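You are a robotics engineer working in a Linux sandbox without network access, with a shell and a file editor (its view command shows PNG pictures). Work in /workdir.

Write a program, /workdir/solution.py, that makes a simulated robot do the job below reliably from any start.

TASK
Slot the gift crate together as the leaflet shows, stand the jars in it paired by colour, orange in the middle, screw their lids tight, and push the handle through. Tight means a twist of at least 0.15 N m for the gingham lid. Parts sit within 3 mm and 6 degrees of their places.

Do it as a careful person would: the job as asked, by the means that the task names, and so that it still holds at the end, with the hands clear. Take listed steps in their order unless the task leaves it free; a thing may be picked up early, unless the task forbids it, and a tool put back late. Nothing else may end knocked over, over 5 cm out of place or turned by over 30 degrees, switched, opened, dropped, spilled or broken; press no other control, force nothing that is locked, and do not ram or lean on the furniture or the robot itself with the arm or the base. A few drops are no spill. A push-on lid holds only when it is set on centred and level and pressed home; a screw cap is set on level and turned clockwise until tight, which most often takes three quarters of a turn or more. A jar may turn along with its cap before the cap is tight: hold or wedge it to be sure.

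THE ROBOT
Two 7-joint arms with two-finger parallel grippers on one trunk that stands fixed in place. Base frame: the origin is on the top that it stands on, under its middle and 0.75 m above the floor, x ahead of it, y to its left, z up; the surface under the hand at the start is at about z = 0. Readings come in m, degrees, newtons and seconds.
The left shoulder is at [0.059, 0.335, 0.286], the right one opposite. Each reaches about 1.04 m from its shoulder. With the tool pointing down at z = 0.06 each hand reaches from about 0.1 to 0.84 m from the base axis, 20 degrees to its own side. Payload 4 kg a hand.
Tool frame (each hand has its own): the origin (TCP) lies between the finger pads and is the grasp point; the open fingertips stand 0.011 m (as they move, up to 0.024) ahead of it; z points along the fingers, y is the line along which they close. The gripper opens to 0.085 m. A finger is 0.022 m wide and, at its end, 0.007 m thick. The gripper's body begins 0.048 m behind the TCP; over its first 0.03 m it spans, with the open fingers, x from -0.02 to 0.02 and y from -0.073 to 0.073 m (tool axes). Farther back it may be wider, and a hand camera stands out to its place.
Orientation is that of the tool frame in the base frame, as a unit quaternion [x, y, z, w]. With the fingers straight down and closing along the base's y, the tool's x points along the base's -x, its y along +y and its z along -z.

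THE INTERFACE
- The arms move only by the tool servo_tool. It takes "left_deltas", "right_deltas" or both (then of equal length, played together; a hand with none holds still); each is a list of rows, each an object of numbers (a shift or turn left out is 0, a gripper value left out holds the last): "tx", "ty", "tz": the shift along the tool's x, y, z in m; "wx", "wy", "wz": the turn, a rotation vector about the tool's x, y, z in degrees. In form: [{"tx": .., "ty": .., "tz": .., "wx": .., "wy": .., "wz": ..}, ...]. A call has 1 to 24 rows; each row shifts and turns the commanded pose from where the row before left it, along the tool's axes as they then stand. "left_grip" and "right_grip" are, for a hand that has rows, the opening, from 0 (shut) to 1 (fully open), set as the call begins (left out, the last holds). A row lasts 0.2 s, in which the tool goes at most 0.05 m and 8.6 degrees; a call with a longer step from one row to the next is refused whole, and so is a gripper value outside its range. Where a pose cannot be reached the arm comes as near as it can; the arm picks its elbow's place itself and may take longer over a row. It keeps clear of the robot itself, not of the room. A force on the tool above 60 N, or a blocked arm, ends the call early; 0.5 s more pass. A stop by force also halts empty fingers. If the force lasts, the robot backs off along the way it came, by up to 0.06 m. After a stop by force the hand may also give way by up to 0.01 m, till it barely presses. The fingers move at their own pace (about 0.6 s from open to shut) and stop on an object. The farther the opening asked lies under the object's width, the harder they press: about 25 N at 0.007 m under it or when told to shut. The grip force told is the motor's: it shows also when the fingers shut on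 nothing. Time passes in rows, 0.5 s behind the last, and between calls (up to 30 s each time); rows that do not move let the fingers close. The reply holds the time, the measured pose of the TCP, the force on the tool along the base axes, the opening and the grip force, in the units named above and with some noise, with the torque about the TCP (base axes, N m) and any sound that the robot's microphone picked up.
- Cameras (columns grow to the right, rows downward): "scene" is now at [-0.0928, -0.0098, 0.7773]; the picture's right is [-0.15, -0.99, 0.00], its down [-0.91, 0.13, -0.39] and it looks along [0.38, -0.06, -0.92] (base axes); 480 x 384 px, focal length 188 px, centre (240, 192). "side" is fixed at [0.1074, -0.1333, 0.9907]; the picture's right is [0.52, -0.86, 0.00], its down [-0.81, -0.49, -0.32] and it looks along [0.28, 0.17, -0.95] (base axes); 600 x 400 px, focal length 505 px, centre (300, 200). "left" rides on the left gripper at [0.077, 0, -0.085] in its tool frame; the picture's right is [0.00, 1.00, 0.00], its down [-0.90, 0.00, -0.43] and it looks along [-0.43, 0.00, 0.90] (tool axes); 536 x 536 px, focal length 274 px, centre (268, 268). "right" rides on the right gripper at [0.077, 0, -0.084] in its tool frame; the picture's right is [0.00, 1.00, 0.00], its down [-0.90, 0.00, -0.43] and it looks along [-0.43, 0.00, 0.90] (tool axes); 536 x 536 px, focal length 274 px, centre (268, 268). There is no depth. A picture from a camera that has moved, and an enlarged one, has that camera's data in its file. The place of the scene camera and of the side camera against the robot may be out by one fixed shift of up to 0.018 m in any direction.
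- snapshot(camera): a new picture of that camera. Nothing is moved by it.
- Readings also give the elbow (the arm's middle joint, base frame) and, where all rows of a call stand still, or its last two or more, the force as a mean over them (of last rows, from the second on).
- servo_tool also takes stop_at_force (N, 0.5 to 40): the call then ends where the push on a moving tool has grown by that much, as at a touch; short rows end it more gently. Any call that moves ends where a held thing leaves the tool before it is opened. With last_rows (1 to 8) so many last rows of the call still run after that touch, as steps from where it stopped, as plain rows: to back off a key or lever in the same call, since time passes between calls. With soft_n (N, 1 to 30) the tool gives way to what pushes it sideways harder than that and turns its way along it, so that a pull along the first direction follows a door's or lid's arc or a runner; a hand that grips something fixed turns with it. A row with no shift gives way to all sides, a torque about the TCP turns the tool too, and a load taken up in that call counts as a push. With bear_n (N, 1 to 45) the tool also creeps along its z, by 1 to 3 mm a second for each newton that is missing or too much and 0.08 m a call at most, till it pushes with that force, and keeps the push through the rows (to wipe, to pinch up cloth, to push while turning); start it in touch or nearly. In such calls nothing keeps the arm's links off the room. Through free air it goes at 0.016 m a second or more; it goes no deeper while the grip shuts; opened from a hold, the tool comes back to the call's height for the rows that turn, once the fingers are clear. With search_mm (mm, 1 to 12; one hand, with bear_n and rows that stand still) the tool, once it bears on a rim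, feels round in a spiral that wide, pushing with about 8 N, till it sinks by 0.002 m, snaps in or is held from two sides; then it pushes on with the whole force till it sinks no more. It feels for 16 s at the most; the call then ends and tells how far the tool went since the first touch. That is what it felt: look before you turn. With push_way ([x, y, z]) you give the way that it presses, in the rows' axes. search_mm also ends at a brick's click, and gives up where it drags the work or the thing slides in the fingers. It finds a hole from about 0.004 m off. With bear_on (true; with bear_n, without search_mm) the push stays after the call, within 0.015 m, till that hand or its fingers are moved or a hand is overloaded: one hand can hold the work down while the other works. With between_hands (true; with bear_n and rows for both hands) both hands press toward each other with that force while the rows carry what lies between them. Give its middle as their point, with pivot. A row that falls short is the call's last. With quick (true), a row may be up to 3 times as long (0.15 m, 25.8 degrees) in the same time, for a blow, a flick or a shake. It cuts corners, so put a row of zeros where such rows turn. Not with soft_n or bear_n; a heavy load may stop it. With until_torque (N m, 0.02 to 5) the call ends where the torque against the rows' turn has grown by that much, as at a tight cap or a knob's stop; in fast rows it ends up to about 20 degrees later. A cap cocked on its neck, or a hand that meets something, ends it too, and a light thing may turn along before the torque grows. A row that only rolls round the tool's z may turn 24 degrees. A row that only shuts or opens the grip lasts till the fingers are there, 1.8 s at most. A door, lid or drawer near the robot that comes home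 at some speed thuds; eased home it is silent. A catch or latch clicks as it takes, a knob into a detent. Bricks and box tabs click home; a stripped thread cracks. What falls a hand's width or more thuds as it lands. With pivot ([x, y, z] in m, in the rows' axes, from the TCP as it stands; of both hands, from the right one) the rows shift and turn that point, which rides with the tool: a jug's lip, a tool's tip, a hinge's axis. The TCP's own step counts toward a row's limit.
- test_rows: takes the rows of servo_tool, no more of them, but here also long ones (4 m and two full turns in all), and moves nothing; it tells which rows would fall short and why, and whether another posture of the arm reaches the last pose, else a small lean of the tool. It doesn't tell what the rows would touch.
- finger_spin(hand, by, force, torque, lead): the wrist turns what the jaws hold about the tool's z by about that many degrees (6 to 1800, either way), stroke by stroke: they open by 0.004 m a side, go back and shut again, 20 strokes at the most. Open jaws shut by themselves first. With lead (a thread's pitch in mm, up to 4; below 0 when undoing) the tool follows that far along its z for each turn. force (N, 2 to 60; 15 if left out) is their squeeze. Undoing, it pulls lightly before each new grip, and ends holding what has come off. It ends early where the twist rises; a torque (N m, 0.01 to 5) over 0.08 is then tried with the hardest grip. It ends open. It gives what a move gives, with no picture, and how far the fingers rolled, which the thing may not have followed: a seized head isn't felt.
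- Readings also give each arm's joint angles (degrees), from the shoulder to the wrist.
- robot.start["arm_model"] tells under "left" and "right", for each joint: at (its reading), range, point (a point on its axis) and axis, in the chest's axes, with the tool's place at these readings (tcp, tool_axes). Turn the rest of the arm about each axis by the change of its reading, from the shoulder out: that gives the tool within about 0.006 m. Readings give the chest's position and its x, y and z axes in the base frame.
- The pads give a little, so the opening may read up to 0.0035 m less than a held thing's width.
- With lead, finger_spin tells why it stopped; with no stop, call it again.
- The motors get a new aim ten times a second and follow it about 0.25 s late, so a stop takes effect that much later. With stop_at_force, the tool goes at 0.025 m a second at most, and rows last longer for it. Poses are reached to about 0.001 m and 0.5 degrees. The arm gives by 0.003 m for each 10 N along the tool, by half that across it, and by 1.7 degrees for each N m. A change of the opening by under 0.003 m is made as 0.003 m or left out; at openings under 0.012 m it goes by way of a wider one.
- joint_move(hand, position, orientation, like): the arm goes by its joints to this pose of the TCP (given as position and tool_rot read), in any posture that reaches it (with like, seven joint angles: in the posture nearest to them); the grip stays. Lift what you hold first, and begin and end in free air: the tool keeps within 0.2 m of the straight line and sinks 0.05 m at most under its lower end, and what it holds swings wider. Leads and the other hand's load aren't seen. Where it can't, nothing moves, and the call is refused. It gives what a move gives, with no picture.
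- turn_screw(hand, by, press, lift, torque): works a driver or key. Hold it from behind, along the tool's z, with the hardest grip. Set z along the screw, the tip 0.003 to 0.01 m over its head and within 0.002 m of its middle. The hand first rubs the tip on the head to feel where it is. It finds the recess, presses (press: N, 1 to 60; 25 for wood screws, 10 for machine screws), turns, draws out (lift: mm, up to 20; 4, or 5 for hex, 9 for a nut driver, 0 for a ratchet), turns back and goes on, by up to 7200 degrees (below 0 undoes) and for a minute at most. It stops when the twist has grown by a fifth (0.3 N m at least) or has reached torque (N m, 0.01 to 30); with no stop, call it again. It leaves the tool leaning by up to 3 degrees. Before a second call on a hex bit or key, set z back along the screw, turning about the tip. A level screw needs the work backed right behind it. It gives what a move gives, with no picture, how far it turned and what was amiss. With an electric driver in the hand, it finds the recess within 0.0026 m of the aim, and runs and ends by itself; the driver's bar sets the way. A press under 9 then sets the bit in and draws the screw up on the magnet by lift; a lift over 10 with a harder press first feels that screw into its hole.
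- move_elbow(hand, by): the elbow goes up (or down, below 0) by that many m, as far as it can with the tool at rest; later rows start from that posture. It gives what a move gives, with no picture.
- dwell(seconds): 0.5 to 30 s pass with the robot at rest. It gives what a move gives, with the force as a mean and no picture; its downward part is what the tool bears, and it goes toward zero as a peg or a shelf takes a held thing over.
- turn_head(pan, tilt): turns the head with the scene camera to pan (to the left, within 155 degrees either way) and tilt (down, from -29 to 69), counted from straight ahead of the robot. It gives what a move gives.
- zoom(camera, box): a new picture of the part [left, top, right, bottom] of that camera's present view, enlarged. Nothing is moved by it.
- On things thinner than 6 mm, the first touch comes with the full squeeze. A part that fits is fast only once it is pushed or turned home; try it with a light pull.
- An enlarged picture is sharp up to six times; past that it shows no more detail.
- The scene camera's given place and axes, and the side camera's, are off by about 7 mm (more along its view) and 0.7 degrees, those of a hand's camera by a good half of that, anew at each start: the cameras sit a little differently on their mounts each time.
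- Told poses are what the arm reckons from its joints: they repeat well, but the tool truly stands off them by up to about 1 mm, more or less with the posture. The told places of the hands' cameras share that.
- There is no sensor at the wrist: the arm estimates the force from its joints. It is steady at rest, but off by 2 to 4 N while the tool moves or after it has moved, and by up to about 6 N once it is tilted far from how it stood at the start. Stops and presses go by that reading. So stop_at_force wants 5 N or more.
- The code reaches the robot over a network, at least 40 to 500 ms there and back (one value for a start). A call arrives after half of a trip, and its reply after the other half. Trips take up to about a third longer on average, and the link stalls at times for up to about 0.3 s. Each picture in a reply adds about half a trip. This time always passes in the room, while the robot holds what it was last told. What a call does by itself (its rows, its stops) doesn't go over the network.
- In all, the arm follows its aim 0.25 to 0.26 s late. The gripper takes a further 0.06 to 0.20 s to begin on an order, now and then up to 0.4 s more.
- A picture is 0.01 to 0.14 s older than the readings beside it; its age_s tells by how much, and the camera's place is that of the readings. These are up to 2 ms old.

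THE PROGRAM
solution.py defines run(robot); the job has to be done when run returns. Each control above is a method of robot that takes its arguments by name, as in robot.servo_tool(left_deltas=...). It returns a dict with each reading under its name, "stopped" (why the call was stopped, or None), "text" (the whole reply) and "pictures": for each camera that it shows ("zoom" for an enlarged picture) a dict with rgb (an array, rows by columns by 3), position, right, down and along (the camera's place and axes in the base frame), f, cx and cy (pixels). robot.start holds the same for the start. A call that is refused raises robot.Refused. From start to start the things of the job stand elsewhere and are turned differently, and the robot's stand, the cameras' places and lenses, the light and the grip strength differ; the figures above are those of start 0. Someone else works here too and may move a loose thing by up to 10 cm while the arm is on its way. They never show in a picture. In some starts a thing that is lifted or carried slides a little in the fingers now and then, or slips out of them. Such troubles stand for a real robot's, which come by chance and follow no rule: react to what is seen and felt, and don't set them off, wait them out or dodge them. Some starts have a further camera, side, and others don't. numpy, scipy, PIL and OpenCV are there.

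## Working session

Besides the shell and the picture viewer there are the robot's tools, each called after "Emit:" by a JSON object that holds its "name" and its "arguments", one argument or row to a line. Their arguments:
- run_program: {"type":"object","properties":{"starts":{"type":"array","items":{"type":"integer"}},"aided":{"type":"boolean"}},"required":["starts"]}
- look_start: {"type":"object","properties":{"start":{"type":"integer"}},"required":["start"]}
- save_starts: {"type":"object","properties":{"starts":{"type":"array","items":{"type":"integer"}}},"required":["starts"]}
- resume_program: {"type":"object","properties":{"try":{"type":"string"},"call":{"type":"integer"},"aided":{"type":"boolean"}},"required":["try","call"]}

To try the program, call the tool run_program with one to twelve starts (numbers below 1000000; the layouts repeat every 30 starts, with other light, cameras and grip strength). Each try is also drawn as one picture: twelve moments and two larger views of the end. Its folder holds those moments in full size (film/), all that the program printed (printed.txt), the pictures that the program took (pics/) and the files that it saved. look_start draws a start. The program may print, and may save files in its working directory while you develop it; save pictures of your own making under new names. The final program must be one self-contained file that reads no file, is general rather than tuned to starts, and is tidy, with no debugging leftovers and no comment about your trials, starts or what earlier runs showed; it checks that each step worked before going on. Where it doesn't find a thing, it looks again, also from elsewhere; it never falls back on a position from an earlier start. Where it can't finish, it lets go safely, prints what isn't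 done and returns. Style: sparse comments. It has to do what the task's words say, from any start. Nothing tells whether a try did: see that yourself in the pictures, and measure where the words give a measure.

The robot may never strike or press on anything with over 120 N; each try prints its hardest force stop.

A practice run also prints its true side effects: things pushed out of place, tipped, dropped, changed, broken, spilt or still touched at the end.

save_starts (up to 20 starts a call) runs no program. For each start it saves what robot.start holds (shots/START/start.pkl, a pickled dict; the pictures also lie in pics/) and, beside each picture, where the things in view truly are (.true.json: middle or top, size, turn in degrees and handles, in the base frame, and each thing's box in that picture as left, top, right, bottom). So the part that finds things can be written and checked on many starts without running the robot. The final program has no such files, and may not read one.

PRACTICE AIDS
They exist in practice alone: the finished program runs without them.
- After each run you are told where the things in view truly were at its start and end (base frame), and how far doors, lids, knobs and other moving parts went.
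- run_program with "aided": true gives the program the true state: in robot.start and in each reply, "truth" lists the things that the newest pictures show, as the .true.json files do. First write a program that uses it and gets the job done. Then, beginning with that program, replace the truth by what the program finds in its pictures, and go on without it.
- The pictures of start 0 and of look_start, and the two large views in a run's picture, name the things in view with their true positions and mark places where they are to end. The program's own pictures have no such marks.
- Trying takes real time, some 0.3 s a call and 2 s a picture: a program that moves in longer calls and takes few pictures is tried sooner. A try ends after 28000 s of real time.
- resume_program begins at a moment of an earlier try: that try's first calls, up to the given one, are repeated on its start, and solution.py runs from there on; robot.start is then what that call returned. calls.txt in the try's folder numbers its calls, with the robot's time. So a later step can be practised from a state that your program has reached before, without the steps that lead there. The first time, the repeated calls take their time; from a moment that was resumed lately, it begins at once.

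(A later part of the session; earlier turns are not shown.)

```bash
cd /workdir && cat src/c_find.py
```

```text
# ---------------------------------------------------------------- finding things

class Chart:
    """Pictures laid over a surface and merged. Rows run along x, columns along y."""

    def __init__(self, views, centre, half, level, cell=1.5 * MM):
        self.views, self.cell, self.low = views, cell, np.asarray(centre[:2]) - half
        flat = np.indices(np.round(2 * np.asarray(half) / cell).astype(int)).transpose(1, 2, 0) * cell + self.low
        self.points = np.dstack([flat, level(flat) * np.ones(flat.shape[:2])]).astype(np.float32)

    def mean(self, tint, treat=lambda values: values):
        total, weights = 0, np.full((*self.points.shape[:2], 1), 0.1, np.float32)
        for view in self.views:
            pixels = view.project(self.points).astype(np.float32)
            weight = sample(view.uncovered, pixels) * np.minimum(view.sharpness(self.points), 1.2)[..., None].astype(np.float32) ** 2
            if weight.max() > 0.05:
                total, weights = total + treat(sample(view.layer(tint), pixels)) * weight, weights + weight
        return total / weights

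    def grain(self):
        """Edge strength as a vector at twice the angle of the step, so that both senses add up."""
        def doubled(lab):
            gx, gy = cv2.Sobel(lab, -1, 0, 1, scale=0.25), cv2.Sobel(lab, -1, 1, 0, scale=0.25)
            xx, yy, xy = (cv2.transform(p, np.ones((1, 3))) for p in (gx * gx, gy * gy, gx * gy))
            return np.dstack([xx - yy, 2 * xy]) / (xx + yy + 30)[..., None]
        return self.mean(shade, doubled) + np.zeros(2, np.float32)

    def peaks(self, score, apart, count):
        size = 2 * int(apart / self.cell) + 1
        cells = np.argwhere((score >= cv2.dilate(score, np.ones((size, size)))) & (score > 0))
        cells = cells[np.argsort(-score[tuple(cells.T)])[:count]]
        return [self.points[i, j].astype(float) for i, j in cells]

    def discs(self, radius):
        n = int(radius / self.cell) + 3
        x, y = np.mgrid[-n:n + 1, -n:n + 1]
        band, angle = np.exp(-(np.hypot(x, y) - radius / self.cell) ** 2), 2 * np.arctan2(y, x)
        cosine, sine = cv2.split(self.grain())
        return (cv2.filter2D(cosine, -1, band * np.cos(angle)) + cv2.filter2D(sine, -1, band * np.sin(angle))) / band.sum()

    def rectangles(self, length, width, count):
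        """The best places and headings for an outline of this size."""
        grain, (rows, columns) = self.grain(), self.points.shape[:2]
        a, b, size = length / self.cell / 2, width / self.cell / 2, int(np.hypot(rows, columns))
        found = []
        for yaw in np.arange(0, 180, np.degrees(2 / a)):
            turn = rot('z', yaw)[:2, :2]
            origin = np.array([rows, columns]) / 2 - turn @ [size / 2, size / 2]
            field = cv2.warpAffine(grain @ np.float32([np.cos(np.radians(2 * yaw)), np.sin(np.radians(2 * yaw))]),
                                   np.c_[turn, origin][::-1], (size, size), flags=cv2.INTER_LINEAR | cv2.WARP_INVERSE_MAP)
            along, ends = cv2.blur(-field, (int(a) | 1, 1)), cv2.blur(field, (1, max(int(1.6 * b), 2) | 1))
            i, j = int(round(a)), int(round(b))
            sides = [along[j + dv:size - j + dv, i + du:size - i + du] for dv in (-j, j) for du in (-i // 2, i // 2)]
            weakest = np.minimum(ends[j:-j, :-2 * i], ends[j:-j, 2 * i:])
            score = np.maximum(np.minimum.reduce(sides), 0) * np.maximum(weakest, 0)
            for _ in range(4):
                _, best, _, (u, v) = cv2.minMaxLoc(score)
                cv2.circle(score, (u, v), 12, 0, -1)
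                found.append((best, self.low + self.cell * (origin + turn @ [u + i, v + j]), yaw))
        kept = []
        for best, place, yaw in sorted(found, key=lambda entry: -entry[0]):
            if best > 0.002 and len(kept) < count and not any(
                    np.linalg.norm(place - p) < 0.012 and abs(wrap(yaw - y, 180)) < 12 for p, y in kept):
                kept.append((place, yaw))
        return kept


def base_pose(x, y, yaw, z=MAT + BASE.thickness / 2):
    return pose([x, y, z], rot('z', yaw) @ rot('x', 90))


def find_base(view, centre, half):
    chart = Chart([view], centre, half, lambda _: MAT + BASE.thickness, 2 * MM)
    fits = [fit(BASE, base_pose(*place, yaw), [view], (8, 8, 8, 3, 3, 4), reach=(first, 6, 4, 2.5, 1.5, 1.5))
            for place, yaw in chart.rectangles(BASE.length, BASE.height, 3) for first in (6, 14)]
    return max(fits + [(None, 0.0)], key=lambda found: found[1])


def calibrate(views, rough):
    """Find the camera's true seat and white balance from several views of the base, and the base's pose."""
    mount, corners = views[0].mount, box((-0.1, 0.1), (0.006,), (-0.07, 0.07))
    views = [view for view in views if view.sees(apply(rough, corners)).sum() >= 3]

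    def misses(x):
        mount.error = pose(x[:3], spin(x[3:6]))
        points = apply(base_pose(*x[6:]), corners)
        return np.concatenate([x[:3] * 60, x[3:6] * 30] + [(view.project(points) - seen).ravel() for view, seen in sightings])

    x = np.r_[np.zeros(6), rough[:2, 3], heading(rough[:3, 0])]
    for least in (0.7, 0.8):
        sightings = []
        for view in views:
            T, score = find_base(view, rough[:2, 3], (0.15, 0.15))
            if score > least:
                turned = pose(R=rot('y', 0 if T[:3, 0] @ rough[:3, 0] > 0 else 180))
                sightings.append((view, view.project(apply(T @ turned, corners))))
        if len(sightings) < 4:
            return rough, 0.0
        x = least_squares(misses, x, x_scale='jac', loss='soft_l1', f_scale=0.5).x
        misses(x)
    T, score = fit(BASE, base_pose(*x[6:]), views, (5, 5, 0.3, 0.1, 0.1, 2), reach=(3, 2, 1.5, 1.5), mount=mount)
    beside = apply(T, box((-0.135, -0.12, 0.12, 0.135), (-0.006,), np.linspace(-0.06, 0.06, 7)))
    felt = np.vstack([sample(view.rgb, view.project(beside[view.sees(beside)])) for view in views])
    gain = np.array([118, 140, 160]) / np.median(felt, axis=0)
    mount.gain = (gain / gain.max()).astype(np.float32)
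    return T, score


class Thing:
    """Something on the table. Once it is part of the crate, seat is its pose in the crate's frame."""

    def __init__(self, model, T, score=1.0):
        self.model, self.T, self.score = model, T, score
        self.jam = self.seat = None

    @property
    def place(self):
        return self.T[:3, 3]

    def overlaps(self, other):
        core = self.model.skin[::7] * 0.7
        inside = other.model.distance(apply(inverse(other.T) @ self.T, np.vstack([core, core / 2]))) < 1 * MM
        return inside.mean() > 0.15


class Crate:
    """The plates that stand in the crate so far, as one model."""

    def __init__(self, parts):
        self.parts, self.tint = parts, shade

    def edges(self, view, T):
        found = []
        for number, part in enumerate(self.parts):
            points, halves, sign, group = part.model.edges(view, T @ part.seat)
            seen = view.sees(points, [(other.model, T @ other.seat) for other in self.parts if other is not part])
            found.append((points[seen], halves[seen], sign[seen], np.full(seen.sum(), number)))
        return [np.concatenate(column) for column in zip(*found)]

    def likeliest(self, views, T, places, others, count):
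        """Of these places and yaws near the pose T, the ones that lay most edges on edges."""
        merit = np.zeros(len(places))
        for view in views:
            points, halves = self.edges(view, T)[:2]
            seen = view.sees(points, others)
            if seen.any():
                normal = unit((view.project(points + halves) - view.project(points - halves))[seen, ::-1] * [1, -1])
                local, image = apply(inverse(T), points[seen]), cv2.GaussianBlur(view.layer(shade), (0, 0), 2)
                pixels = np.array([view.project(apply(pose([*place[:2], 0], rot('z', yaw)), local)) for place, yaw in places])
                step = sample(image, pixels + 1.5 * normal) - sample(image, pixels - 1.5 * normal)
                merit += np.sqrt(np.linalg.norm(step, axis=2)).sum(1)
        return [places[k] for k in np.argsort(-merit)[:count]]


class Room:
    """What is known of the table: the tray, the leaflet, the crate's frame and the things."""

    def __init__(self, views, base):
        self.frame = pose([*base[:2, 3], 0], rot('z', wrap(heading(base[:3, 0]) - 90, 180)))
        self.things = [Thing(BASE, base)]
        self.things[0].seat = base_pose(0, 0, 90)
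        self.centre, self.half = np.r_[base[0, 3] + 0.05, base[1, 3]], np.array([0.3, 0.46])
        chart = Chart(views, self.centre, self.half + [0.08, 0], lambda _: MAT, 3 * MM)
        outline = largest_patch(chart.mean(BLUE)[..., 0] > 0.45)
        if outline is None:
            raise Trouble('the tray is not to be seen')
        middle, size, angle = cv2.minAreaRect((chart.low + outline * chart.cell).astype(np.float32))
        self.tray, self.tray_half = pose([*middle, 0], rot('z', angle)), (np.array(size) + chart.cell) / 2 + 7 * MM
        self.leaflet = self.find_leaflet(views)
        self.fixtures = [Thing(Solid([box((-1, 1), (-1, 1), (-0.1, 0))]), np.eye(4)),
                         Thing(Solid([box(*np.outer(self.tray_half, (-1, 1)), (-0.1, MAT - 0.5 * MM))]), self.tray)]
        self.fixtures += [self.leaflet] if self.leaflet else []

    def find_leaflet(self, views):
        chart = Chart(views, self.centre + [0.22, 0], (0.14, 0.38), lambda _: 0.0, 2 * MM)
        white = (chart.mean(WHITE)[..., 0] > 0.4) & (self.beyond_tray(chart.points) > 0)
        outline = largest_patch(cv2.morphologyEx(white.astype(np.uint8), cv2.MORPH_OPEN, np.ones((2, 2))))
        if outline is None or np.ptp(outline[:, 1]) * chart.cell < 0.15:
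            return None
        points = chart.low + outline * chart.cell
        depths = [(points @ rot('z', yaw)[:2, :2], yaw) for yaw in np.arange(-25, 25, 0.5)]
        local, yaw = max(depths, key=lambda entry: np.sum(entry[0][:, 0] < np.percentile(entry[0][:, 0], 2) + 3 * MM))
        front = np.percentile(local[:, 0], 2)
        foot = local[local[:, 0] < front + 0.012, 1]
        tent = [(x, y, z) for y in (foot.min(), foot.max()) for x, z in ((front, 0), (front + 0.115, 0.28), (front + 0.25, 0))]
        return Thing(Solid([tent]), pose(R=rot('z', yaw)))

    def beyond_tray(self, points):
        local = (points[..., :2] - self.tray[:2, 3]) @ self.tray[:2, :2]
        return (np.abs(local) - self.tray_half).max(-1)

    def floor(self, points, ease=0.012):
        return MAT * np.clip(0.5 - self.beyond_tray(points) / (2 * ease), 0, 1)

    def others(self, *but):
        return [(thing.model, thing.T) for thing in self.things if thing not in but]

    def guesses(self, model, lying, views, centre, half):
        """Poses worth testing; each entry lists the turns that one place may have."""
        def chart(height, cell=1.5 * MM):
            return Chart(views, centre, half, lambda points: self.floor(points) + height, cell)

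        def at(place, height, yaws, R=np.eye(3)):
            return [pose([*place[:2], self.floor(place) + height], rot('z', yaw) @ R) for yaw in yaws]

        def patches(chart, tint, radius, count):
            return chart.peaks(cv2.GaussianBlur(chart.mean(tint), (0, 0), radius / chart.cell), 0.018, count)

        many = 12 if np.prod(half) > 0.03 else 5
        if model is JAR:
            tops = chart(47.4 * MM)
            return [at(p, 26 * MM, range(0, 90, 10)) for p in tops.peaks(tops.discs(16.4 * MM), 0.018, many + 2)]
        if model is LID:
            return [at(p, 5.5 * MM, [0]) for p in patches(chart(8 * MM, 2 * MM), reddish, 0.011, 2 * many)]
        if model is HANDLE:
            return [at(p, z, [yaw], rot('y', 90)) for z in (14 * MM, 6 * MM)[lying:lying + 1]
                    for p, yaw in chart(z).rectangles(0.199, 0.012, many // 2)]
        if model is END and not lying:
            return [at(p, 63 * MM, range(0, 180, 8)) for z in (0.118, 0.09)
                    for p in patches(chart(z, 2 * MM), GREEN, 0.006, many // 2)]
        if model is END:
            return [[T @ pose([0, 0, 0.014]) for T in at(p, 4 * MM, range(0, 360, 8), rot('x', 90))]
                    for p in patches(chart(8 * MM, 3 * MM), GREEN, 0.03, 3)]
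        if lying:
            return [at(p, 4 * MM, [yaw + turn], rot('x', 90)) for p, yaw in
                    chart(8 * MM).rectangles(model.length, model.height, many // 2) for turn in (0, 180)]
        return [at(p, model.height / 2, [yaw]) for p, yaw in chart(model.height).rectangles(model.length, 8 * MM, many)]

    def nearby(self, model, T, but, within=0.04):
        return [(m, P) for m, P in self.others(*but) if np.linalg.norm(P[:2, 3] - T[:2, 3]) < m.reach + model.reach + within]

    def measure(self, model, T, views, but=(), enough=0.0):
        """Fit a model near a pose, on the views that show it best."""
        views, near = best_views(views, apply(T, model.corners[::3]), 4), self.nearby(model, T, but)
        thing = Thing(model, *best_fit(model, T, views, (4.5, 4.5, 4.5, 8, 8, 8), near, T[:3, :3], enough))
        if model is LID and thing.score > 0.25:
            thing.T, thing.score = fit_checks(thing.T, views, (3, 3, 4, 10, 10, 3), near)
        if model is HANDLE:
            thing.T = x_up(thing.T)
        else:
            self.settle(thing, views, near)
        self.judge(thing, views)
        return thing

    def measure_lid(self, lid, views):
        """Measure a lid whose pose, with its turn, is nearly known."""
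        near = self.nearby(LID, lid.T, [lid])
        return Thing(LID, *max((fit_checks(shifted(lid.T, beside), views, (2, 2, 2.5, 6, 6, 3), near, turns=[0])
                                for beside in [0, *ring(4.5 * MM, 0, 6)]), key=lambda found: found[1]))

    def measure_seated(self, thing, views):
        """Measure a part that is thought to stand level in the crate."""
        if thing.model is LID:
            return self.measure_lid(thing, views)
        level = shifted(thing.T, 0, swing(thing.T[:3, 2], UP))
        level[2, 3] = self.frame[2, 3] + {END: 73, SIDE: 40, JAR: 47}.get(thing.model, 36) * MM
        return Thing(thing.model, *best_fit(thing.model, level, views, (2, 2, 0, 0, 0, 4), self.nearby(thing.model, level, [thing]), enough=0.7))

    def seat(self, thing, T, height):
        """Make a thing part of the crate, level at this height."""
        seen = inverse(self.frame) @ T
        thing.seat = pose([*seen[:2, 3], height], rot('z', heading(seen[:3, 0])))
        thing.T = self.frame @ thing.seat

    def locate_jar(self, jar, views, shift, turn):
        """Measure a jar in its cell, where it may be off by so many mm and degrees."""
        starts = [shifted(jar.T, beside, rot('z', yaw)) for beside in [0, *ring(shift * MM, 0, 6 * (shift > 2))]
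                  for yaw in np.arange(-turn, turn + 1, 8)]
        T, score = max((fit(JAR, start, views, (shift, shift, 0, 0, 0, 6), (4, 3, 2, 1.5, 1.5), self.nearby(JAR, jar.T, [jar]))
                        for start in starts), key=lambda found: found[1])
        trace('locate jar', score)  # dbg
        if score > 0.55:
            self.seat(jar, T, jar.seat[2, 3])

    def settle(self, thing, views, near):
        """Rest a thing level on what is under it, if the pictures agree."""
        k = np.argmax(np.abs(thing.T[2, :3]))
        axis = thing.T[:3, k] * np.sign(thing.T[2, k])
        on_base = BASE.distance(apply(inverse(self.things[0].T), [[*thing.place[:2], MAT + 6 * MM]]))[0] < 0
        z = MAT * (self.beyond_tray(thing.place) < 0) + BASE.thickness * on_base + np.ptp(thing.model.corners[:, k]) / 2
        if abs(thing.place[2] - z) < 0.008 and angle_between(axis, UP) < 10 and thing.score > 0.4:
            level = shifted(lowered(thing.T, z, views), 0, swing(axis, UP))
            model = GINGHAM if thing.model is LID else thing.model
            T, score = max((fit(model, shifted(level, beside), views, (3, 3, 0, 0, 0, 6), (3, 2, 1.5, 1.5), near)
                            for beside in [0, *ring(2.5 * MM, 0, 4 * (model is JAR))]), key=lambda found: found[1])
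            if score > thing.score - (0.1 if isinstance(model, Plate) else 0.25):
                thing.T, thing.score = T, max(score, thing.score)

    def search(self, model, views, count, centre=None, half=None, but=()):
        """Find up to count more things of this kind than the room holds."""
        centre, half = (self.centre, self.half) if centre is None else (centre, np.array([half, half]))
        known = [thing for thing in self.things if thing not in but]

        def distinct(things, least, most):
            kept = []
            for thing in sorted(things, key=lambda thing: -thing.score):
                if thing.score > least and len(kept) < most and not any(map(thing.overlaps, known + kept)):
                    kept.append(thing)
            return kept

        tried = []
        for lying in (0, 1)[:1 if model in (JAR, LID) else 2]:
            fresh = []
            for poses in self.guesses(model, lying, views, centre, half):
                guess = Thing(model, poses[0])
                if not any(guess.overlaps(thing) for thing in known if thing.model is not BASE):
                    if len(poses) > 1:
                        best = best_views(views, apply(guess.T, model.corners[::3]), 3)
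                        guess.T = max(poses, key=lambda T: fit(model, T, best, (4, 4, 1, 1, 1, 3), reach=(4,))[1])
                    fresh.append(self.measure(model, guess.T, views, but))
            tried += [thing if thing.score > 0.72 else self.measure(model, thing.T, views, but, 0.72)
                      for thing in distinct(fresh, 0.25, count + 1)]
            if len(distinct(tried, 0.7, count)) == count:
                break
        LOG.extend((model.name, 0, t.place.round(3), round(t.score, 2), t.jam, t.T) for t in tried)  # dbg
        return distinct(tried, 0.55, count)

    def track(self, thing, views):
        """Measure a loose thing again, or find it nearby if it was moved. Forgets a thing that isn't found."""
        seen = self.measure(thing.model, thing.T, views, [thing], 0.72)
        if seen.score < 0.55 or seen.jam != thing.jam:
            found = self.search(thing.model, views[-1:], 2, thing.place[:2], 0.16, [thing])
            seen = next((other for other in found if other.jam == thing.jam), None)
        if seen:
            thing.T, thing.score = seen.T, seen.score
        else:
            self.things.remove(thing)
        return seen is not None

    def fit_crate(self, views):
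        """The crate's frame as these views show it, or None."""
        crate = Crate([thing for thing in self.things if thing.seat is not None and isinstance(thing.model, Plate)])

        def fit_from(place, yaw):
            return fit(crate, pose([*place[:2], 0], rot('z', yaw)), views, (4, 4, 1.5, 0.2, 0.2, 2), (8, 5, 3, 2, 1.5, 1.5),
                       self.others(*crate.parts))

        yaw = heading(self.frame[:3, 0])
        frame, score = fit_from(self.frame[:2, 3], yaw)
        if score < 0.6:
            chart = Chart(views, self.frame[:2, 3], (0.24, 0.24), lambda _: MAT + BASE.thickness, 2 * MM)
            starts = [(place, yaw + wrap(turn - 90 - yaw, 180)) for place, turn in chart.rectangles(BASE.length, BASE.height, 4)]
            near = [(self.frame[:3, 3] + [x, y, 0], yaw + turn) for x in np.arange(-4, 5) * 0.004 for y in np.arange(-4, 5) * 0.004
                    for turn in (-7.5, -5, -2.5, 0, 2.5, 5, 7.5)]
            starts += crate.likeliest(views, self.frame, near, self.others(*crate.parts), 6)
            frame, score = max([(frame, score)] + [fit_from(*start) for start in starts], key=lambda found: found[1])
        trace('crate', score, frame)  # dbg
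        return frame if score > 0.45 else None

    def track_crate(self, views):
        frame = self.fit_crate(views)
        if frame is None:
            return False
        self.frame = lowered(frame, 0.0, views)
        for thing in self.things:
            if thing.seat is not None:
                thing.T = self.frame @ thing.seat
        return True

    def unswept(self, points, views):
        """The share of these points that stand over the mat and that no view shows to be clear, as beside a rack."""
        doubtful = (self.beyond_tray(points) < -0.012) & (points[:, 2] < MAT + 0.014)
        for view in views:
            doubtful &= ~(view.sees(points) & (sample(view.layer(BLUE), view.project(points))[:, 0] > 0.5))
        return doubtful.mean()

    def share(self, tint, points, views):
        values = [(sample(view.layer(tint), view.project(points[seen])).mean(), seen.mean() * view.sharpness(points[0]) ** 2)
                  for view in views for seen in [view.sees(points)] if seen.any()]
        return np.average([v for v, _ in values], weights=[w for _, w in values]) if values else 0.0

    def judge(self, thing, views):
        """Mark down a fit whose colours are wrong or that stands where nothing can."""
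        if self.leaflet and self.leaflet.model.distance(apply(inverse(self.leaflet.T), thing.place[None]))[0] < 0:
            thing.score = 0.0
        if thing.model is JAR:
            top = apply(thing.T, np.vstack([ring(r, 0.022, 8) for r in (0.006, 0.012)]))
            shares = {jam: self.share(mask, top, views) for jam, mask in JAMS.items()}
            thing.jam = max(shares, key=shares.get)
            thing.score *= min(1, shares[thing.jam] / 0.3)
        elif thing.model is END:
            thing.score *= min(1, self.share(GREEN, apply(thing.T, box((-0.02, 0, 0.02), (0,), (-0.03, 0, 0.03))), views) / 0.6)


def lowered(T, z, views):
    """A pose moved along the line of sight to a known height."""
    sight = T[:3, 3] - np.mean([view.eye for view in views], axis=0)
    return shifted(T, sight * (z - T[2, 3]) / sight[2])


def best_views(views, points, count):
    """The views of one camera that show these points best."""
    merit = {view: view.sharpness(points.mean(0)) * view.sees(points).mean() for view in views}
    ranked = sorted(views, key=merit.get, reverse=True)
    return max(([view for view in ranked if view.mount is mount][:count] for mount in {view.mount for view in views}),
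               key=lambda chosen: sum(merit[view] for view in chosen))


def largest_patch(mask):
    outlines = cv2.findContours(mask.astype(np.uint8), cv2.RETR_EXTERNAL, cv2.CHAIN_APPROX_NONE)[0]
    return max(outlines, key=cv2.contourArea)[:, 0, ::-1] if outlines else None
LOG = []  # dbg
```

```bash
cd /workdir && cat src/a_geom.py src/z_debug.py
```

```text
from contextlib import suppress
from functools import cached_property, lru_cache

import cv2
import numpy as np
from scipy.optimize import least_squares
from scipy.spatial import ConvexHull
from scipy.spatial.transform import Rotation

MM = 1e-3
DOWN = np.diag([-1.0, 1.0, -1.0])
UP = np.array([0.0, 0.0, 1.0])
MAT = 9 * MM
LEAD, THREAD, TIGHT = 4.5 * MM, 180, 0.15
LID_WIDTH, LID_RELEASE = 42 * MM, 48 * MM


class Trouble(Exception):
    pass


# ---------------------------------------------------------------- geometry

def rot(axis, degrees):
    R, angle, k = np.eye(3), np.radians(degrees), 'xyz'.index(axis)
    R[k - 2, k - 2] = R[k - 1, k - 1] = np.cos(angle)
    R[k - 1, k - 2], R[k - 2, k - 1] = np.sin(angle), -np.sin(angle)
    return R


def spin(vector):
    return Rotation.from_rotvec(vector).as_matrix()


def spin_of(R):
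    return Rotation.from_matrix(R).as_rotvec()


def pose(p=(0, 0, 0), R=np.eye(3)):
    T = np.eye(4)
    T[:3, :3], T[:3, 3] = R, p
    return T


def inverse(T):
    return pose(-T[:3, :3].T @ T[:3, 3], T[:3, :3].T)


def apply(T, points):
    return np.asarray(points, float) @ T[:3, :3].T + T[:3, 3]


def unit(v):
    return v / np.maximum(np.linalg.norm(v, axis=-1, keepdims=True), 1e-12)


def wrap(angle, period=360.0):
    return (angle + period / 2) % period - period / 2


def heading(v):
    return np.degrees(np.arctan2(v[1], v[0]))


def angle_between(a, b):
    return np.degrees(np.arccos(np.clip(unit(a) @ unit(b), -1, 1)))


def swing(a, b):
    """The shortest turn from one direction to another."""
    return spin(unit(np.cross(a, b)) * np.radians(angle_between(a, b)))


def facing(yaw, lean_x=0.0, lean_y=0.0):
    return spin(np.radians([lean_x, lean_y, 0])) @ rot('z', yaw) @ DOWN


def frame_of(stance):
    return pose(stance[:3], facing(*stance[3:]))


def angles_of(R, near):
    lean = unit(np.cross(R[:, 2], UP)) * angle_between(R[:, 2], -UP)
    return np.r_[near + wrap(heading(spin(-np.radians(lean)) @ -R[:, 0]) - near), lean[:2]]


def apart(A, B):
    """The distance and the angle between two poses."""
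    cosine = (np.trace(A[:3, :3].T @ B[:3, :3]) - 1) / 2
    return np.linalg.norm(A[:3, 3] - B[:3, 3]), np.degrees(np.arccos(np.clip(cosine, -1, 1)))


def close_to(A, B, distance, degrees):
    return all(np.less(apart(A, B), (distance, degrees)))


def shifted(T, shift, R=np.eye(3)):
    """A pose moved along the base's axes and turned about its own origin."""
    return pose(T[:3, 3] + shift, R @ T[:3, :3])


def x_up(T):
    """The pose turned about its z so that its x points as far up as it can."""
    return T @ pose(R=rot('z', heading(T[2, :2])))


class Solid:
    """A union of convex pieces, each given by its corners."""

    def __init__(self, pieces):
        self.pieces = [np.asarray(piece, float) for piece in pieces]
        self.planes = [np.unique(ConvexHull(piece).equations.round(7), axis=0) for piece in self.pieces]
        self.corners = np.vstack(self.pieces)
        self.reach = np.linalg.norm(self.corners, axis=1).max()

    @cached_property
    def skin(self):
        """Points along the edges of the pieces."""
        points = []
        for piece in self.pieces:
            for a, b in {(min(i, j), max(i, j)) for face in ConvexHull(piece).simplices for i, j in zip(face, np.roll(face, 1))}:
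                points.append(np.linspace(piece[a], piece[b], min(int(np.linalg.norm(piece[a] - piece[b]) / 0.005), 30) + 2))
        points = np.vstack(points)
        return points[np.unique(np.round(points / 0.002), axis=0, return_index=True)[1]]

    def distance(self, points):
        return np.min([(points @ eq[:, :3].T + eq[:, 3]).max(1) for eq in self.planes], axis=0)

    def hides(self, points, eye, grow):
        hidden = np.zeros(len(points), bool)
        for eq in self.planes:
            at_point = points @ eq[:, :3].T + eq[:, 3] - grow
            slope = eq[:, :3] @ eye + eq[:, 3] - grow - at_point
            cross = -at_point / np.where(np.abs(slope) < 1e-12, 1e-12, slope)
            enter = np.where(slope <= -1e-12, cross, 0).max(1)
            leave = np.where(slope > -1e-12, cross, 1).min(1)
            hidden |= np.maximum(enter, 0) < np.minimum(leave, 1)
        return hidden


def gap(a, A, b, B, within):
    """The distance between two posed solids, as far as it is less than within."""
    pairs = [(a, b, inverse(B) @ A), (b, a, inverse(A) @ B)]
    for one, other, T in pairs:
        corners = apply(T, one.corners)
        if (corners.min(0) > other.corners.max(0) + within).any() or (corners.max(0) < other.corners.min(0) - within).any():
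            return within
    least = within
    for one, other, T in pairs:
        points = apply(T, one.skin)
        points = points[((points > other.corners.min(0) - within) & (points < other.corners.max(0) + within)).all(1)]
        least = other.distance(points).min(initial=least)
    return least


def extrude(polygon, thickness):
    return np.array([(x, y, z) for y in (-thickness / 2, thickness / 2) for x, z in polygon], float)


def box(x, y, z):
    return np.array([(a, b, c) for a in x for b in y for c in z], float)


def panel(x0, x1, z0, z1, top=0.0, bottom=0.0):
    lower = [(x0, z0 + bottom), (x0 + bottom, z0), (x1 - bottom, z0), (x1, z0 + bottom)]
    upper = [(x1, z1 - top), (x1 - top, z1), (x0 + top, z1), (x0, z1 - top)]
    return (lower if bottom else lower[1:3]) + (upper if top else upper[1:3])


def both_sides(polygon):
    return [polygon, [(-x, z) for x, z in reversed(polygon)]]


def ring(radius, z, count=32):
    a = np.arange(count) * 2 * np.pi / count
    return np.c_[radius * np.cos(a), radius * np.sin(a), np.full(count, z)]


def rounded_square(half, corner, z, count=32):
    circle = ring(1.15 * half, 0, count)
    core = np.clip(circle, corner - half, half - corner)
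    return core + corner * unit(circle - core) + [0, 0, z]


class Plate(Solid):
    """A flat part: x along it, y through it, z up, origin in its middle. Outlines are in mm, anticlockwise."""

    def __init__(self, name, polygons, thickness=8.0, hole=None):
        every = np.vstack(polygons)
        centre = (every.min(0) + every.max(0)) / 2
        polygons = [(np.array(p, float) - centre) * MM for p in polygons]
        self.name, self.thickness, self.tint = name, thickness * MM, shade
        self.length, self.height = np.ptp(every, axis=0) * MM
        self.turns = [np.eye(3), rot('z', 180)]
        super().__init__([extrude(p, self.thickness) for p in polygons])
        rows = []
        across = np.array([0.0, 1.0, 0.0])
        for polygon in polygons:
            a = np.insert(polygon, 1, 0, axis=1)
            b = np.roll(a, -1, axis=0)
            span = np.linalg.norm(b - a, axis=1)
            way = unit(b - a)
            out = np.cross(across, way)
            for k in range(len(a)):
                line = a[k] + np.outer(np.arange(0.25 * MM, span[k], 0.5 * MM), way[k])
                free = np.r_[0, self.distance(line + 0.3 * MM * out[k]) > 0, 0]
                for i, j in np.flatnonzero(np.diff(free)).reshape(-1, 2):
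                    size = (j - i) * 0.5 * MM
                    count = int(np.ceil(size / (9 * MM)))
                    for n in range(count * (size > 3 * MM)):
                        middle = a[k] + way[k] * (i * 0.5 * MM + size * (n + 0.5) / count)
                        for s in (-1, 1):
                            rows.append([*(middle + across * s * self.thickness / 2), *(way[k] * size / count * 0.35),
                                         *(across * s), *out[k], 20 * MM, self.thickness])
                beside = [a[k] + 0.5 * MM * way[k] + 0.3 * MM * out[k], a[k] - 0.5 * MM * way[k - 1] + 0.3 * MM * out[k - 1]]
                if (self.distance(np.array(beside)) > 0).all():
                    rows.append([*a[k], *(across * self.thickness * 0.3), *out[k - 1], *out[k], span[k - 1], span[k]])
        if hole:
            self.hole = np.array([0, 0, (hole[0] - centre[1]) * MM])
            for out in ring(1, 0, 12)[:, [0, 2, 1]]:
                for s in (-1, 1):
                    rows.append([*(self.hole + out * hole[1] * MM + across * s * self.thickness / 2),
                                 *(np.cross(across, out) * MM), *(across * s), *(across * s), 20 * MM, -20 * MM])
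        rows = np.array(rows)
        self.middles, self.halves = rows[:, :3], rows[:, 3:6]
        self.normals, self.widths = rows[:, 6:12].reshape(-1, 2, 3), rows[:, 12:]
        lengthwise = np.abs(unit(self.halves)[:, 0]) > 0.9
        self.groups = np.where(lengthwise, self.middles[:, 2] > 0, 3 + np.round(self.middles[:, 0] / self.length * 2 * 0.7))

    def edges(self, view, T):
        """Visible edge stubs: middles, half lengths, the sign of the tint's step (0 for any) and groups."""
        eye = apply(inverse(T), view.eye)
        sight = eye - self.middles
        cosine = np.einsum('nkj,nj->nk', self.normals, unit(sight))
        pixels = self.widths * cosine * view.f / np.linalg.norm(sight, axis=1)[:, None]
        outline = (pixels.max(1) > 0) & (pixels.min(1) <= 0) & (cosine.max(1) > 0)
        crease = (pixels.min(1) > 2.5) & (np.einsum('nj,nj->n', *self.normals.transpose(1, 0, 2)) < 0.9)
        keep = np.flatnonzero(outline | crease)
        keep = keep[~self.hides(self.middles[keep], eye, -0.05 * MM)]
        return apply(T, self.middles[keep]), self.halves[keep] @ T[:3, :3].T, np.zeros(len(keep)), self.groups[keep]


class Round(Solid):
    """A turned part about z, origin in its middle, seen by its silhouette and by loops on top. Sizes in mm."""

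    def __init__(self, name, pieces, tint, silhouette=None, loops=(), screen=None, folds=1, marks=np.zeros((0, 8))):
        super().__init__([piece * MM for piece in pieces])
        self.name, self.tint, self.silhouette, self.marks = name, tint, silhouette, marks
        self.loops = [(points * MM, sign) for points, sign in loops]
        self.screen = None if screen is None else Solid([screen * MM])
        self.height = np.ptp(self.corners[:, 2])
        self.turns = [rot('z', 360 * k / folds) for k in range(folds)]

    def edges(self, view, T):
        eye = apply(inverse(T), view.eye)
        rows = [self.marks]
        for number, (points, sign) in enumerate(self.loops):
            sight = unit(eye - points)
            keep = sight[:, 2] > 0.3
            if self.screen:
                keep &= ~self.screen.hides(points, eye, 0)
            if self.silhouette is not None:
                keep &= (sight * unit(points * [1, 1, 0])).sum(1) > 0.2
            halves = (np.roll(points, -1, axis=0) - np.roll(points, 1, axis=0)) * 0.17
            rows.append(np.c_[points, halves, np.full(len(points), sign), np.full(len(points), number)][keep])
        if self.silhouette is not None:
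            pixels = view.project(apply(T, self.corners))
            order = cv2.convexHull(pixels.astype(np.float32), clockwise=True, returnPoints=False)[:, 0]
            for a, b in zip(self.corners[order], self.corners[np.roll(order, -1)]):
                count = int(np.ceil(np.linalg.norm(b - a) / (9 * MM)))
                middles = a + np.outer((np.arange(count) + 0.5) / count, b - a)
                group = 4 + (np.sign(a[2]) if count == 1 and self.height > 0.1 else 0)
                rows.append(np.c_[middles, np.tile([*((b - a) / count * 0.35), self.silhouette, group], (count, 1))])
        rows = np.vstack(rows)
        return apply(T, rows[:, :3]), rows[:, 3:6] @ T[:3, :3].T, rows[:, 6], rows[:, 7]


def checks(size, radius, z):
    """Edge stubs of a gingham pattern with a corner in the middle, in the form that Round keeps them."""
    cells = [(k, (j + 0.5) * size) for k in range(-6, 7) for j in range(-6, 6) if (j + k) % 2 and np.hypot(k, j + 0.5) * size < radius]
    rows = np.array([row for k, v in cells for row in ((k * size, v, z, 0, 0.3 * size, 0, (-1) ** k, 2),
                                                       (v, k * size, z, -0.3 * size, 0, 0, (-1) ** k, 3))])
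    return rows * ([MM] * 6 + [1, 1])


def shade(rgb):
    lab = cv2.cvtColor(cv2.GaussianBlur(rgb, (0, 0), 0.6) / 255, cv2.COLOR_RGB2Lab)
    return lab * np.float32([1.0, 1.3, 1.3])


def redness(rgb):
    r, g, b = cv2.split(cv2.GaussianBlur(rgb, (0, 0), 0.6))
    return 0.15 * np.maximum((r - g) - 1.2 * np.abs(g - b), -20)


def rosiness(rgb):
    """Red against white, with faint detail lifted, as under a glare."""
    r, g, _ = cv2.split(cv2.GaussianBlur(rgb, (0, 0), 0.6))
    rosy = 45 * (r - g) / (r + g + 20)
    detail = rosy - cv2.GaussianBlur(rosy, (0, 0), 3)
    return rosy + detail * np.clip(4 / (cv2.GaussianBlur(np.abs(detail), (0, 0), 2) + 0.01) - 1, 0, 8)


def reddish(rgb):
    return cv2.morphologyEx(np.clip(redness(rgb), 0, 1), cv2.MORPH_CLOSE, np.ones((5, 5)))


def hue_mask(low, high, saturation, value=(0.1, 2.0)):
    def mask(rgb):
        h, s, v = cv2.split(cv2.cvtColor(cv2.GaussianBlur(rgb, (0, 0), 0.8) / 255, cv2.COLOR_RGB2HSV))
        return ((h - low) % 360 <= high - low) & (s >= saturation[0]) & (s < saturation[1]) & (v > value[0]) & (v < value[1])
    return mask


GREEN, BLUE = hue_mask(65, 165, (0.1, 0.55)), hue_mask(175, 240, (0.1, 0.7))
WHITE = hue_mask(0, 360, (0, 0.17), (0.45, 2.0))
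JAMS = {'cherry': hue_mask(-20, 12, (0.5, 2)), 'apricot': hue_mask(14, 45, (0.35, 2)), 'grape': hue_mask(245, 320, (0.3, 2))}

END = Plate('end', [panel(-20, 20, 0, 11, bottom=1.5), panel(-70, 70, 11, 30),
                    *both_sides(panel(60.5, 70, 30, 49, top=1.5)),
                    [(-51.5, 30), (51.5, 30), (51.5, 49), (17.3, 104), (-17.3, 104), (-51.5, 49)],
                    [(-17.3, 104), (17.3, 104), (16, 118.7), (11, 124.2), (4, 126), (-4, 126), (-11, 124.2), (-16, 118.7)]],
            hole=(111, 6.5))
SIDE = Plate('side', [panel(-98, 98, 19, 38), panel(-79.5, 79.5, 0, 19, bottom=1.5),
                      *both_sides(panel(88.5, 98, 0, 19, bottom=1.5))])
LONG = Plate('long divider', [panel(-79, 79, 0, 15), panel(-23.5, 23.5, 15, 30, top=1.5),
                              *both_sides(panel(32.5, 79, 15, 30, top=1.5))])
SHORT = Plate('short divider', [panel(-51, 51, 15, 30), *both_sides(panel(4.5, 51, 0, 15, bottom=1.5))])
BASE = Plate('base', [panel(-79.5, 79.5, -70, 70), *both_sides(panel(88.5, 100, -70, 70)),
                      *both_sides(panel(79.5, 88.5, 20.5, 70)), *both_sides(panel(79.5, 88.5, -70, -20.5))], 12.0)

JAR = Round('jar', [np.vstack([rounded_square(22, 7.5, z, 16) for z in (-26, 11)] + [ring(18, 16, 16)]),
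                    np.vstack([ring(18, 16, 16), ring(18, 26, 16)])], shade,
            loops=[(ring(16.4, 21.4, 24), 0), (rounded_square(20.5, 7, 10, 32), 0)],
            screen=np.vstack([ring(18.5, 14, 16), ring(18.5, 20, 16)]), folds=4)
LID = Round('lid', [np.vstack([ring(21.3, -5.5, 24), ring(21.3, 3.7, 24), ring(20, 5.5, 24)])], redness,
            silhouette=1, loops=[(ring(19.5, 5.5, 24), -1)], folds=24)
GINGHAM = Round('lid', [LID.corners / MM], rosiness, silhouette=1, marks=checks(3.25, 18, 5.5))
HANDLE = Round('handle', [np.vstack([ring(r, z * s, 16) for r, z in ((6, 98.5), (5, 99.5)) for s in (-1, 1)])], shade, silhouette=0)


# ---------------------------------------------------------------- gripper

def linkage(opening):
    """The finger's joint (y, z in mm, tool frame) for an opening in m."""
    y = opening / 2 / MM + 7.6
    return y, -77.0 + np.sqrt(57.15 ** 2 - (y - 12.7) ** 2)


def tip_reach(opening):
    return (linkage(opening)[1] + 44.6) * MM


def bar(a, b, radius, half_width):
    disc = ring(radius, 0, 8)[:, :2]
    return np.array([(x, y, z) for x in (-half_width, half_width) for y, z in np.vstack([disc + a, disc + b])])


@lru_cache(None)
def gripper_at(millimetres, whole):
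    inner = millimetres / 2
    y, z = linkage(millimetres * MM)
    tip = z + 44.6
    swing = np.arcsin((y - 12.7) / 57.15)
    knuckle = np.array([30.6, -82.5]) + 31.7 * np.array([np.sin(swing + 0.97), np.cos(swing + 0.97)])
    outer = np.array([y + 17.7, z - 6.2])
    finger = [box((-11, 11), (inner, inner + 6.5), (tip - 37.5, tip)),
              box((-7.5, 7.5), (inner + 6.5, inner + 12.8), (z, tip - 6.3)),
              bar((y, z), outer, 6.2, 13.5), bar(outer, knuckle, 6.2, 13.5), bar(knuckle, (30.6, -82.5), 7, 6),
              bar((y, z), (12.7, -77), 6.2, 13.5), bar((0.7 * y + 3.8, 0.7 * z - 23), (12.7, -77), 6.2, 19.5)]
    palm = np.vstack([box((-15, 15), (-21, 21), (-47, -48)), box((-15, 15), (-42, 42), (-78, -100))])
    behind = [np.vstack([ring(39, -95, 12), ring(39, -150, 12)]), np.vstack([ring(52, -150, 12), ring(52, -340, 12)]),
              box((-56, -29), (-13, 13), (-135, -79)), box((60, 96), (-15, 15), (-116, -79)),
              box((35, 70), (-8, 8), (-122, -98)), box((0, 75), (-48, 48), (-182, -150))]
    return Solid([p * MM for p in finger + [p * [1, -1, 1] for p in finger] + [palm] + behind * whole])


def fingers(opening):
    """The part of a hand that its own camera sees."""
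    return gripper_at(round(opening / MM), False)


def hand(opening):
    return gripper_at(round(opening / MM), True)


import builtins, time, pickle, os, resource
cv2.setNumThreads(1)
np.set_printoptions(precision=4, suppress=True, linewidth=200)
STATE = dict(calls=0, truth=[], t=0, looks=[], t0=time.time(), job=None)
MODELS = {m.name: m for m in (BASE, END, SIDE, LONG, SHORT, JAR, LID, HANDLE)}
def fmt(a):
    if isinstance(a, (float, np.floating)): return '%.4g' % a
    if isinstance(a, np.ndarray) and a.shape == (4, 4): return '%s y%.2f' % ((a[:3, 3] * 1000).round(1), heading(a[:3, 0]))
    if isinstance(a, (tuple, list)): return '(' + ' '.join(map(fmt, a)) + ')'
    return str(a)
def trace(*a):
    with open('log.txt', 'a') as f: builtins.print('%d %.0f' % (STATE['calls'], STATE['t']), *map(fmt, a), file=f)
def heard(reply, why):
    sounds = [l for l in reply['text'].split('\n') if 'sound' in l or 'heard' in l or 'microphone' in l]
    if sounds or why: trace('  ..', (why or '')[:100], sounds or '', [l[:200] for l in reply['text'].split('\n') if 'out of reach' in l] or '')
def drift(arm, path, options):
    with open('drift.txt', 'a') as f: builtins.print(STATE['calls'], arm.name[0], 'H' if arm.held else '-', len(path) - 1, '%.0f' % (1000 * np.linalg.norm(path[0][:3] - path[-1][:3])), list(options), ((arm.measured(arm.stance[3]) - arm.stance) * [1e3, 1e3, 1e3, 1, 1, 1]).round(1), arm.joints.round(), file=f)
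def looked(arm, view, reply):
    drift(arm, [arm.stance], {'look': 1})
    STATE['looks'].append(dict(call=STATE['calls'], arm=arm.name, tool=view.tool, opening=view.opening, other=(arm.other.opening, arm.other.tool),
        held=arm.held and (arm.held.model.name, arm.in_hand), truth=reply.get('truth'), things=dump(STATE['job'].room) if STATE['job'].room else None))
def dump(room):
    return dict(frame=room.frame, things=[(t.model.name, t.T, t.score, t.jam, t.seat) for t in room.things])
def compare(tag, thing):
    c = [t for t in STATE['truth'] if thing.model.name in t['name']]
    if not c: return trace(tag, thing.model.name, thing.T, 'tilt %.1f' % angle_between(thing.T[:3, 2], UP))
    t = min(c, key=lambda t: np.linalg.norm(t['centre'] - thing.place))
    if np.linalg.norm(t['centre'] - thing.place) > 0.03: return trace(tag, thing.model.name, thing.T, 'tilt %.1f' % angle_between(thing.T[:3, 2], UP))
    trace(tag, thing.model.name, 'err', ((thing.place - t['centre']) * 1000).round(1), 'true', np.array(t['centre']), 'yaw %.1f/%s' % (heading(thing.T[:3, 0]), t['yaw']), 'tilt %.1f/%s' % (angle_between(thing.T[:3, 2], UP), t.get('tilt')))
def save(job):
    pickle.dump(dict(looks=STATE['looks'], mounts={a.name: (a.mount.error, a.mount.gain) for a in job.arms}), open('looks.pkl', 'wb'))
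def checkpoint(job, step):
    r = job.room; k = job.steps.index(step) if step else len(job.steps)
    trace('=== step', k, step and step.name, 'real %.0f' % (time.time() - STATE['t0']))
    pickle.dump(dict(calls=STATE['calls'], room=dump(r), done=[s.thing and r.things.index(s.thing) for s in job.steps],
        rest={n: getattr(r, n) for n in ('centre', 'half', 'tray', 'tray_half')}, fixtures=[(f.model.pieces, f.T) for f in r.fixtures],
        arms=[(a.stance, a.mount.error, a.mount.gain, a.camera) for a in job.arms]), open('state%d.pkl' % k, 'wb'))
    save(job)
def restore(job):
    STATE['job'] = job
    if not RESUME: return False
    d = pickle.load(open(RESUME, 'rb')); STATE['calls'] = d['calls']
    r = job.room = Room.__new__(Room); r.__dict__.update(d['rest']); r.frame = d['room']['frame']; r.things = []
    r.fixtures = [Thing(Solid(p), T) for p, T in d['fixtures']]; r.leaflet = r.fixtures[2] if len(r.fixtures) > 2 else None
    for name, T, score, jam, seat in d['room']['things']:
        t = Thing(MODELS[name], T, score); t.jam, t.seat = jam, seat; r.things.append(t)
    for s, k in zip(job.steps, d['done']): s.thing = k and r.things[k]; s.done = bool(k)
    for a, (stance, error, gain, camera) in zip(job.arms, d['arms']):
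        a.stance, a.mount.error, a.mount.gain, a.camera, a.looks = stance, error, gain, camera, 1 if '016' in RESUME else 15
    return True
def finish(job):
    save(job); trace('=== end real %.0f' % (time.time() - STATE['t0']), 'cpu %.0f' % time.process_time(), 'MB', resource.getrusage(resource.RUSAGE_SELF).ru_maxrss // 1024)
class Spy:
    def __init__(self, robot):
        self.robot, self.start, self.Refused = robot, dict(robot.start), robot.Refused
        if RESUME: self.start['pictures'] = pickle.load(open('/workdir/shots/0/start.pkl', 'rb'))['pictures']
    def __getattr__(self, name):
        def call(**k):
            STATE['calls'] += 1
            reply = getattr(self.robot, name)(**k)
            STATE['truth'] = reply.get('truth') or STATE['truth']; STATE['t'] = reply.get('time_s', STATE['t'])
            return reply
        return call
plain_run = run
def run(robot):
    try:
        plain_run(Spy(robot))
    except Exception:
        import traceback; trace(traceback.format_exc()); save(STATE['job']); raise
```

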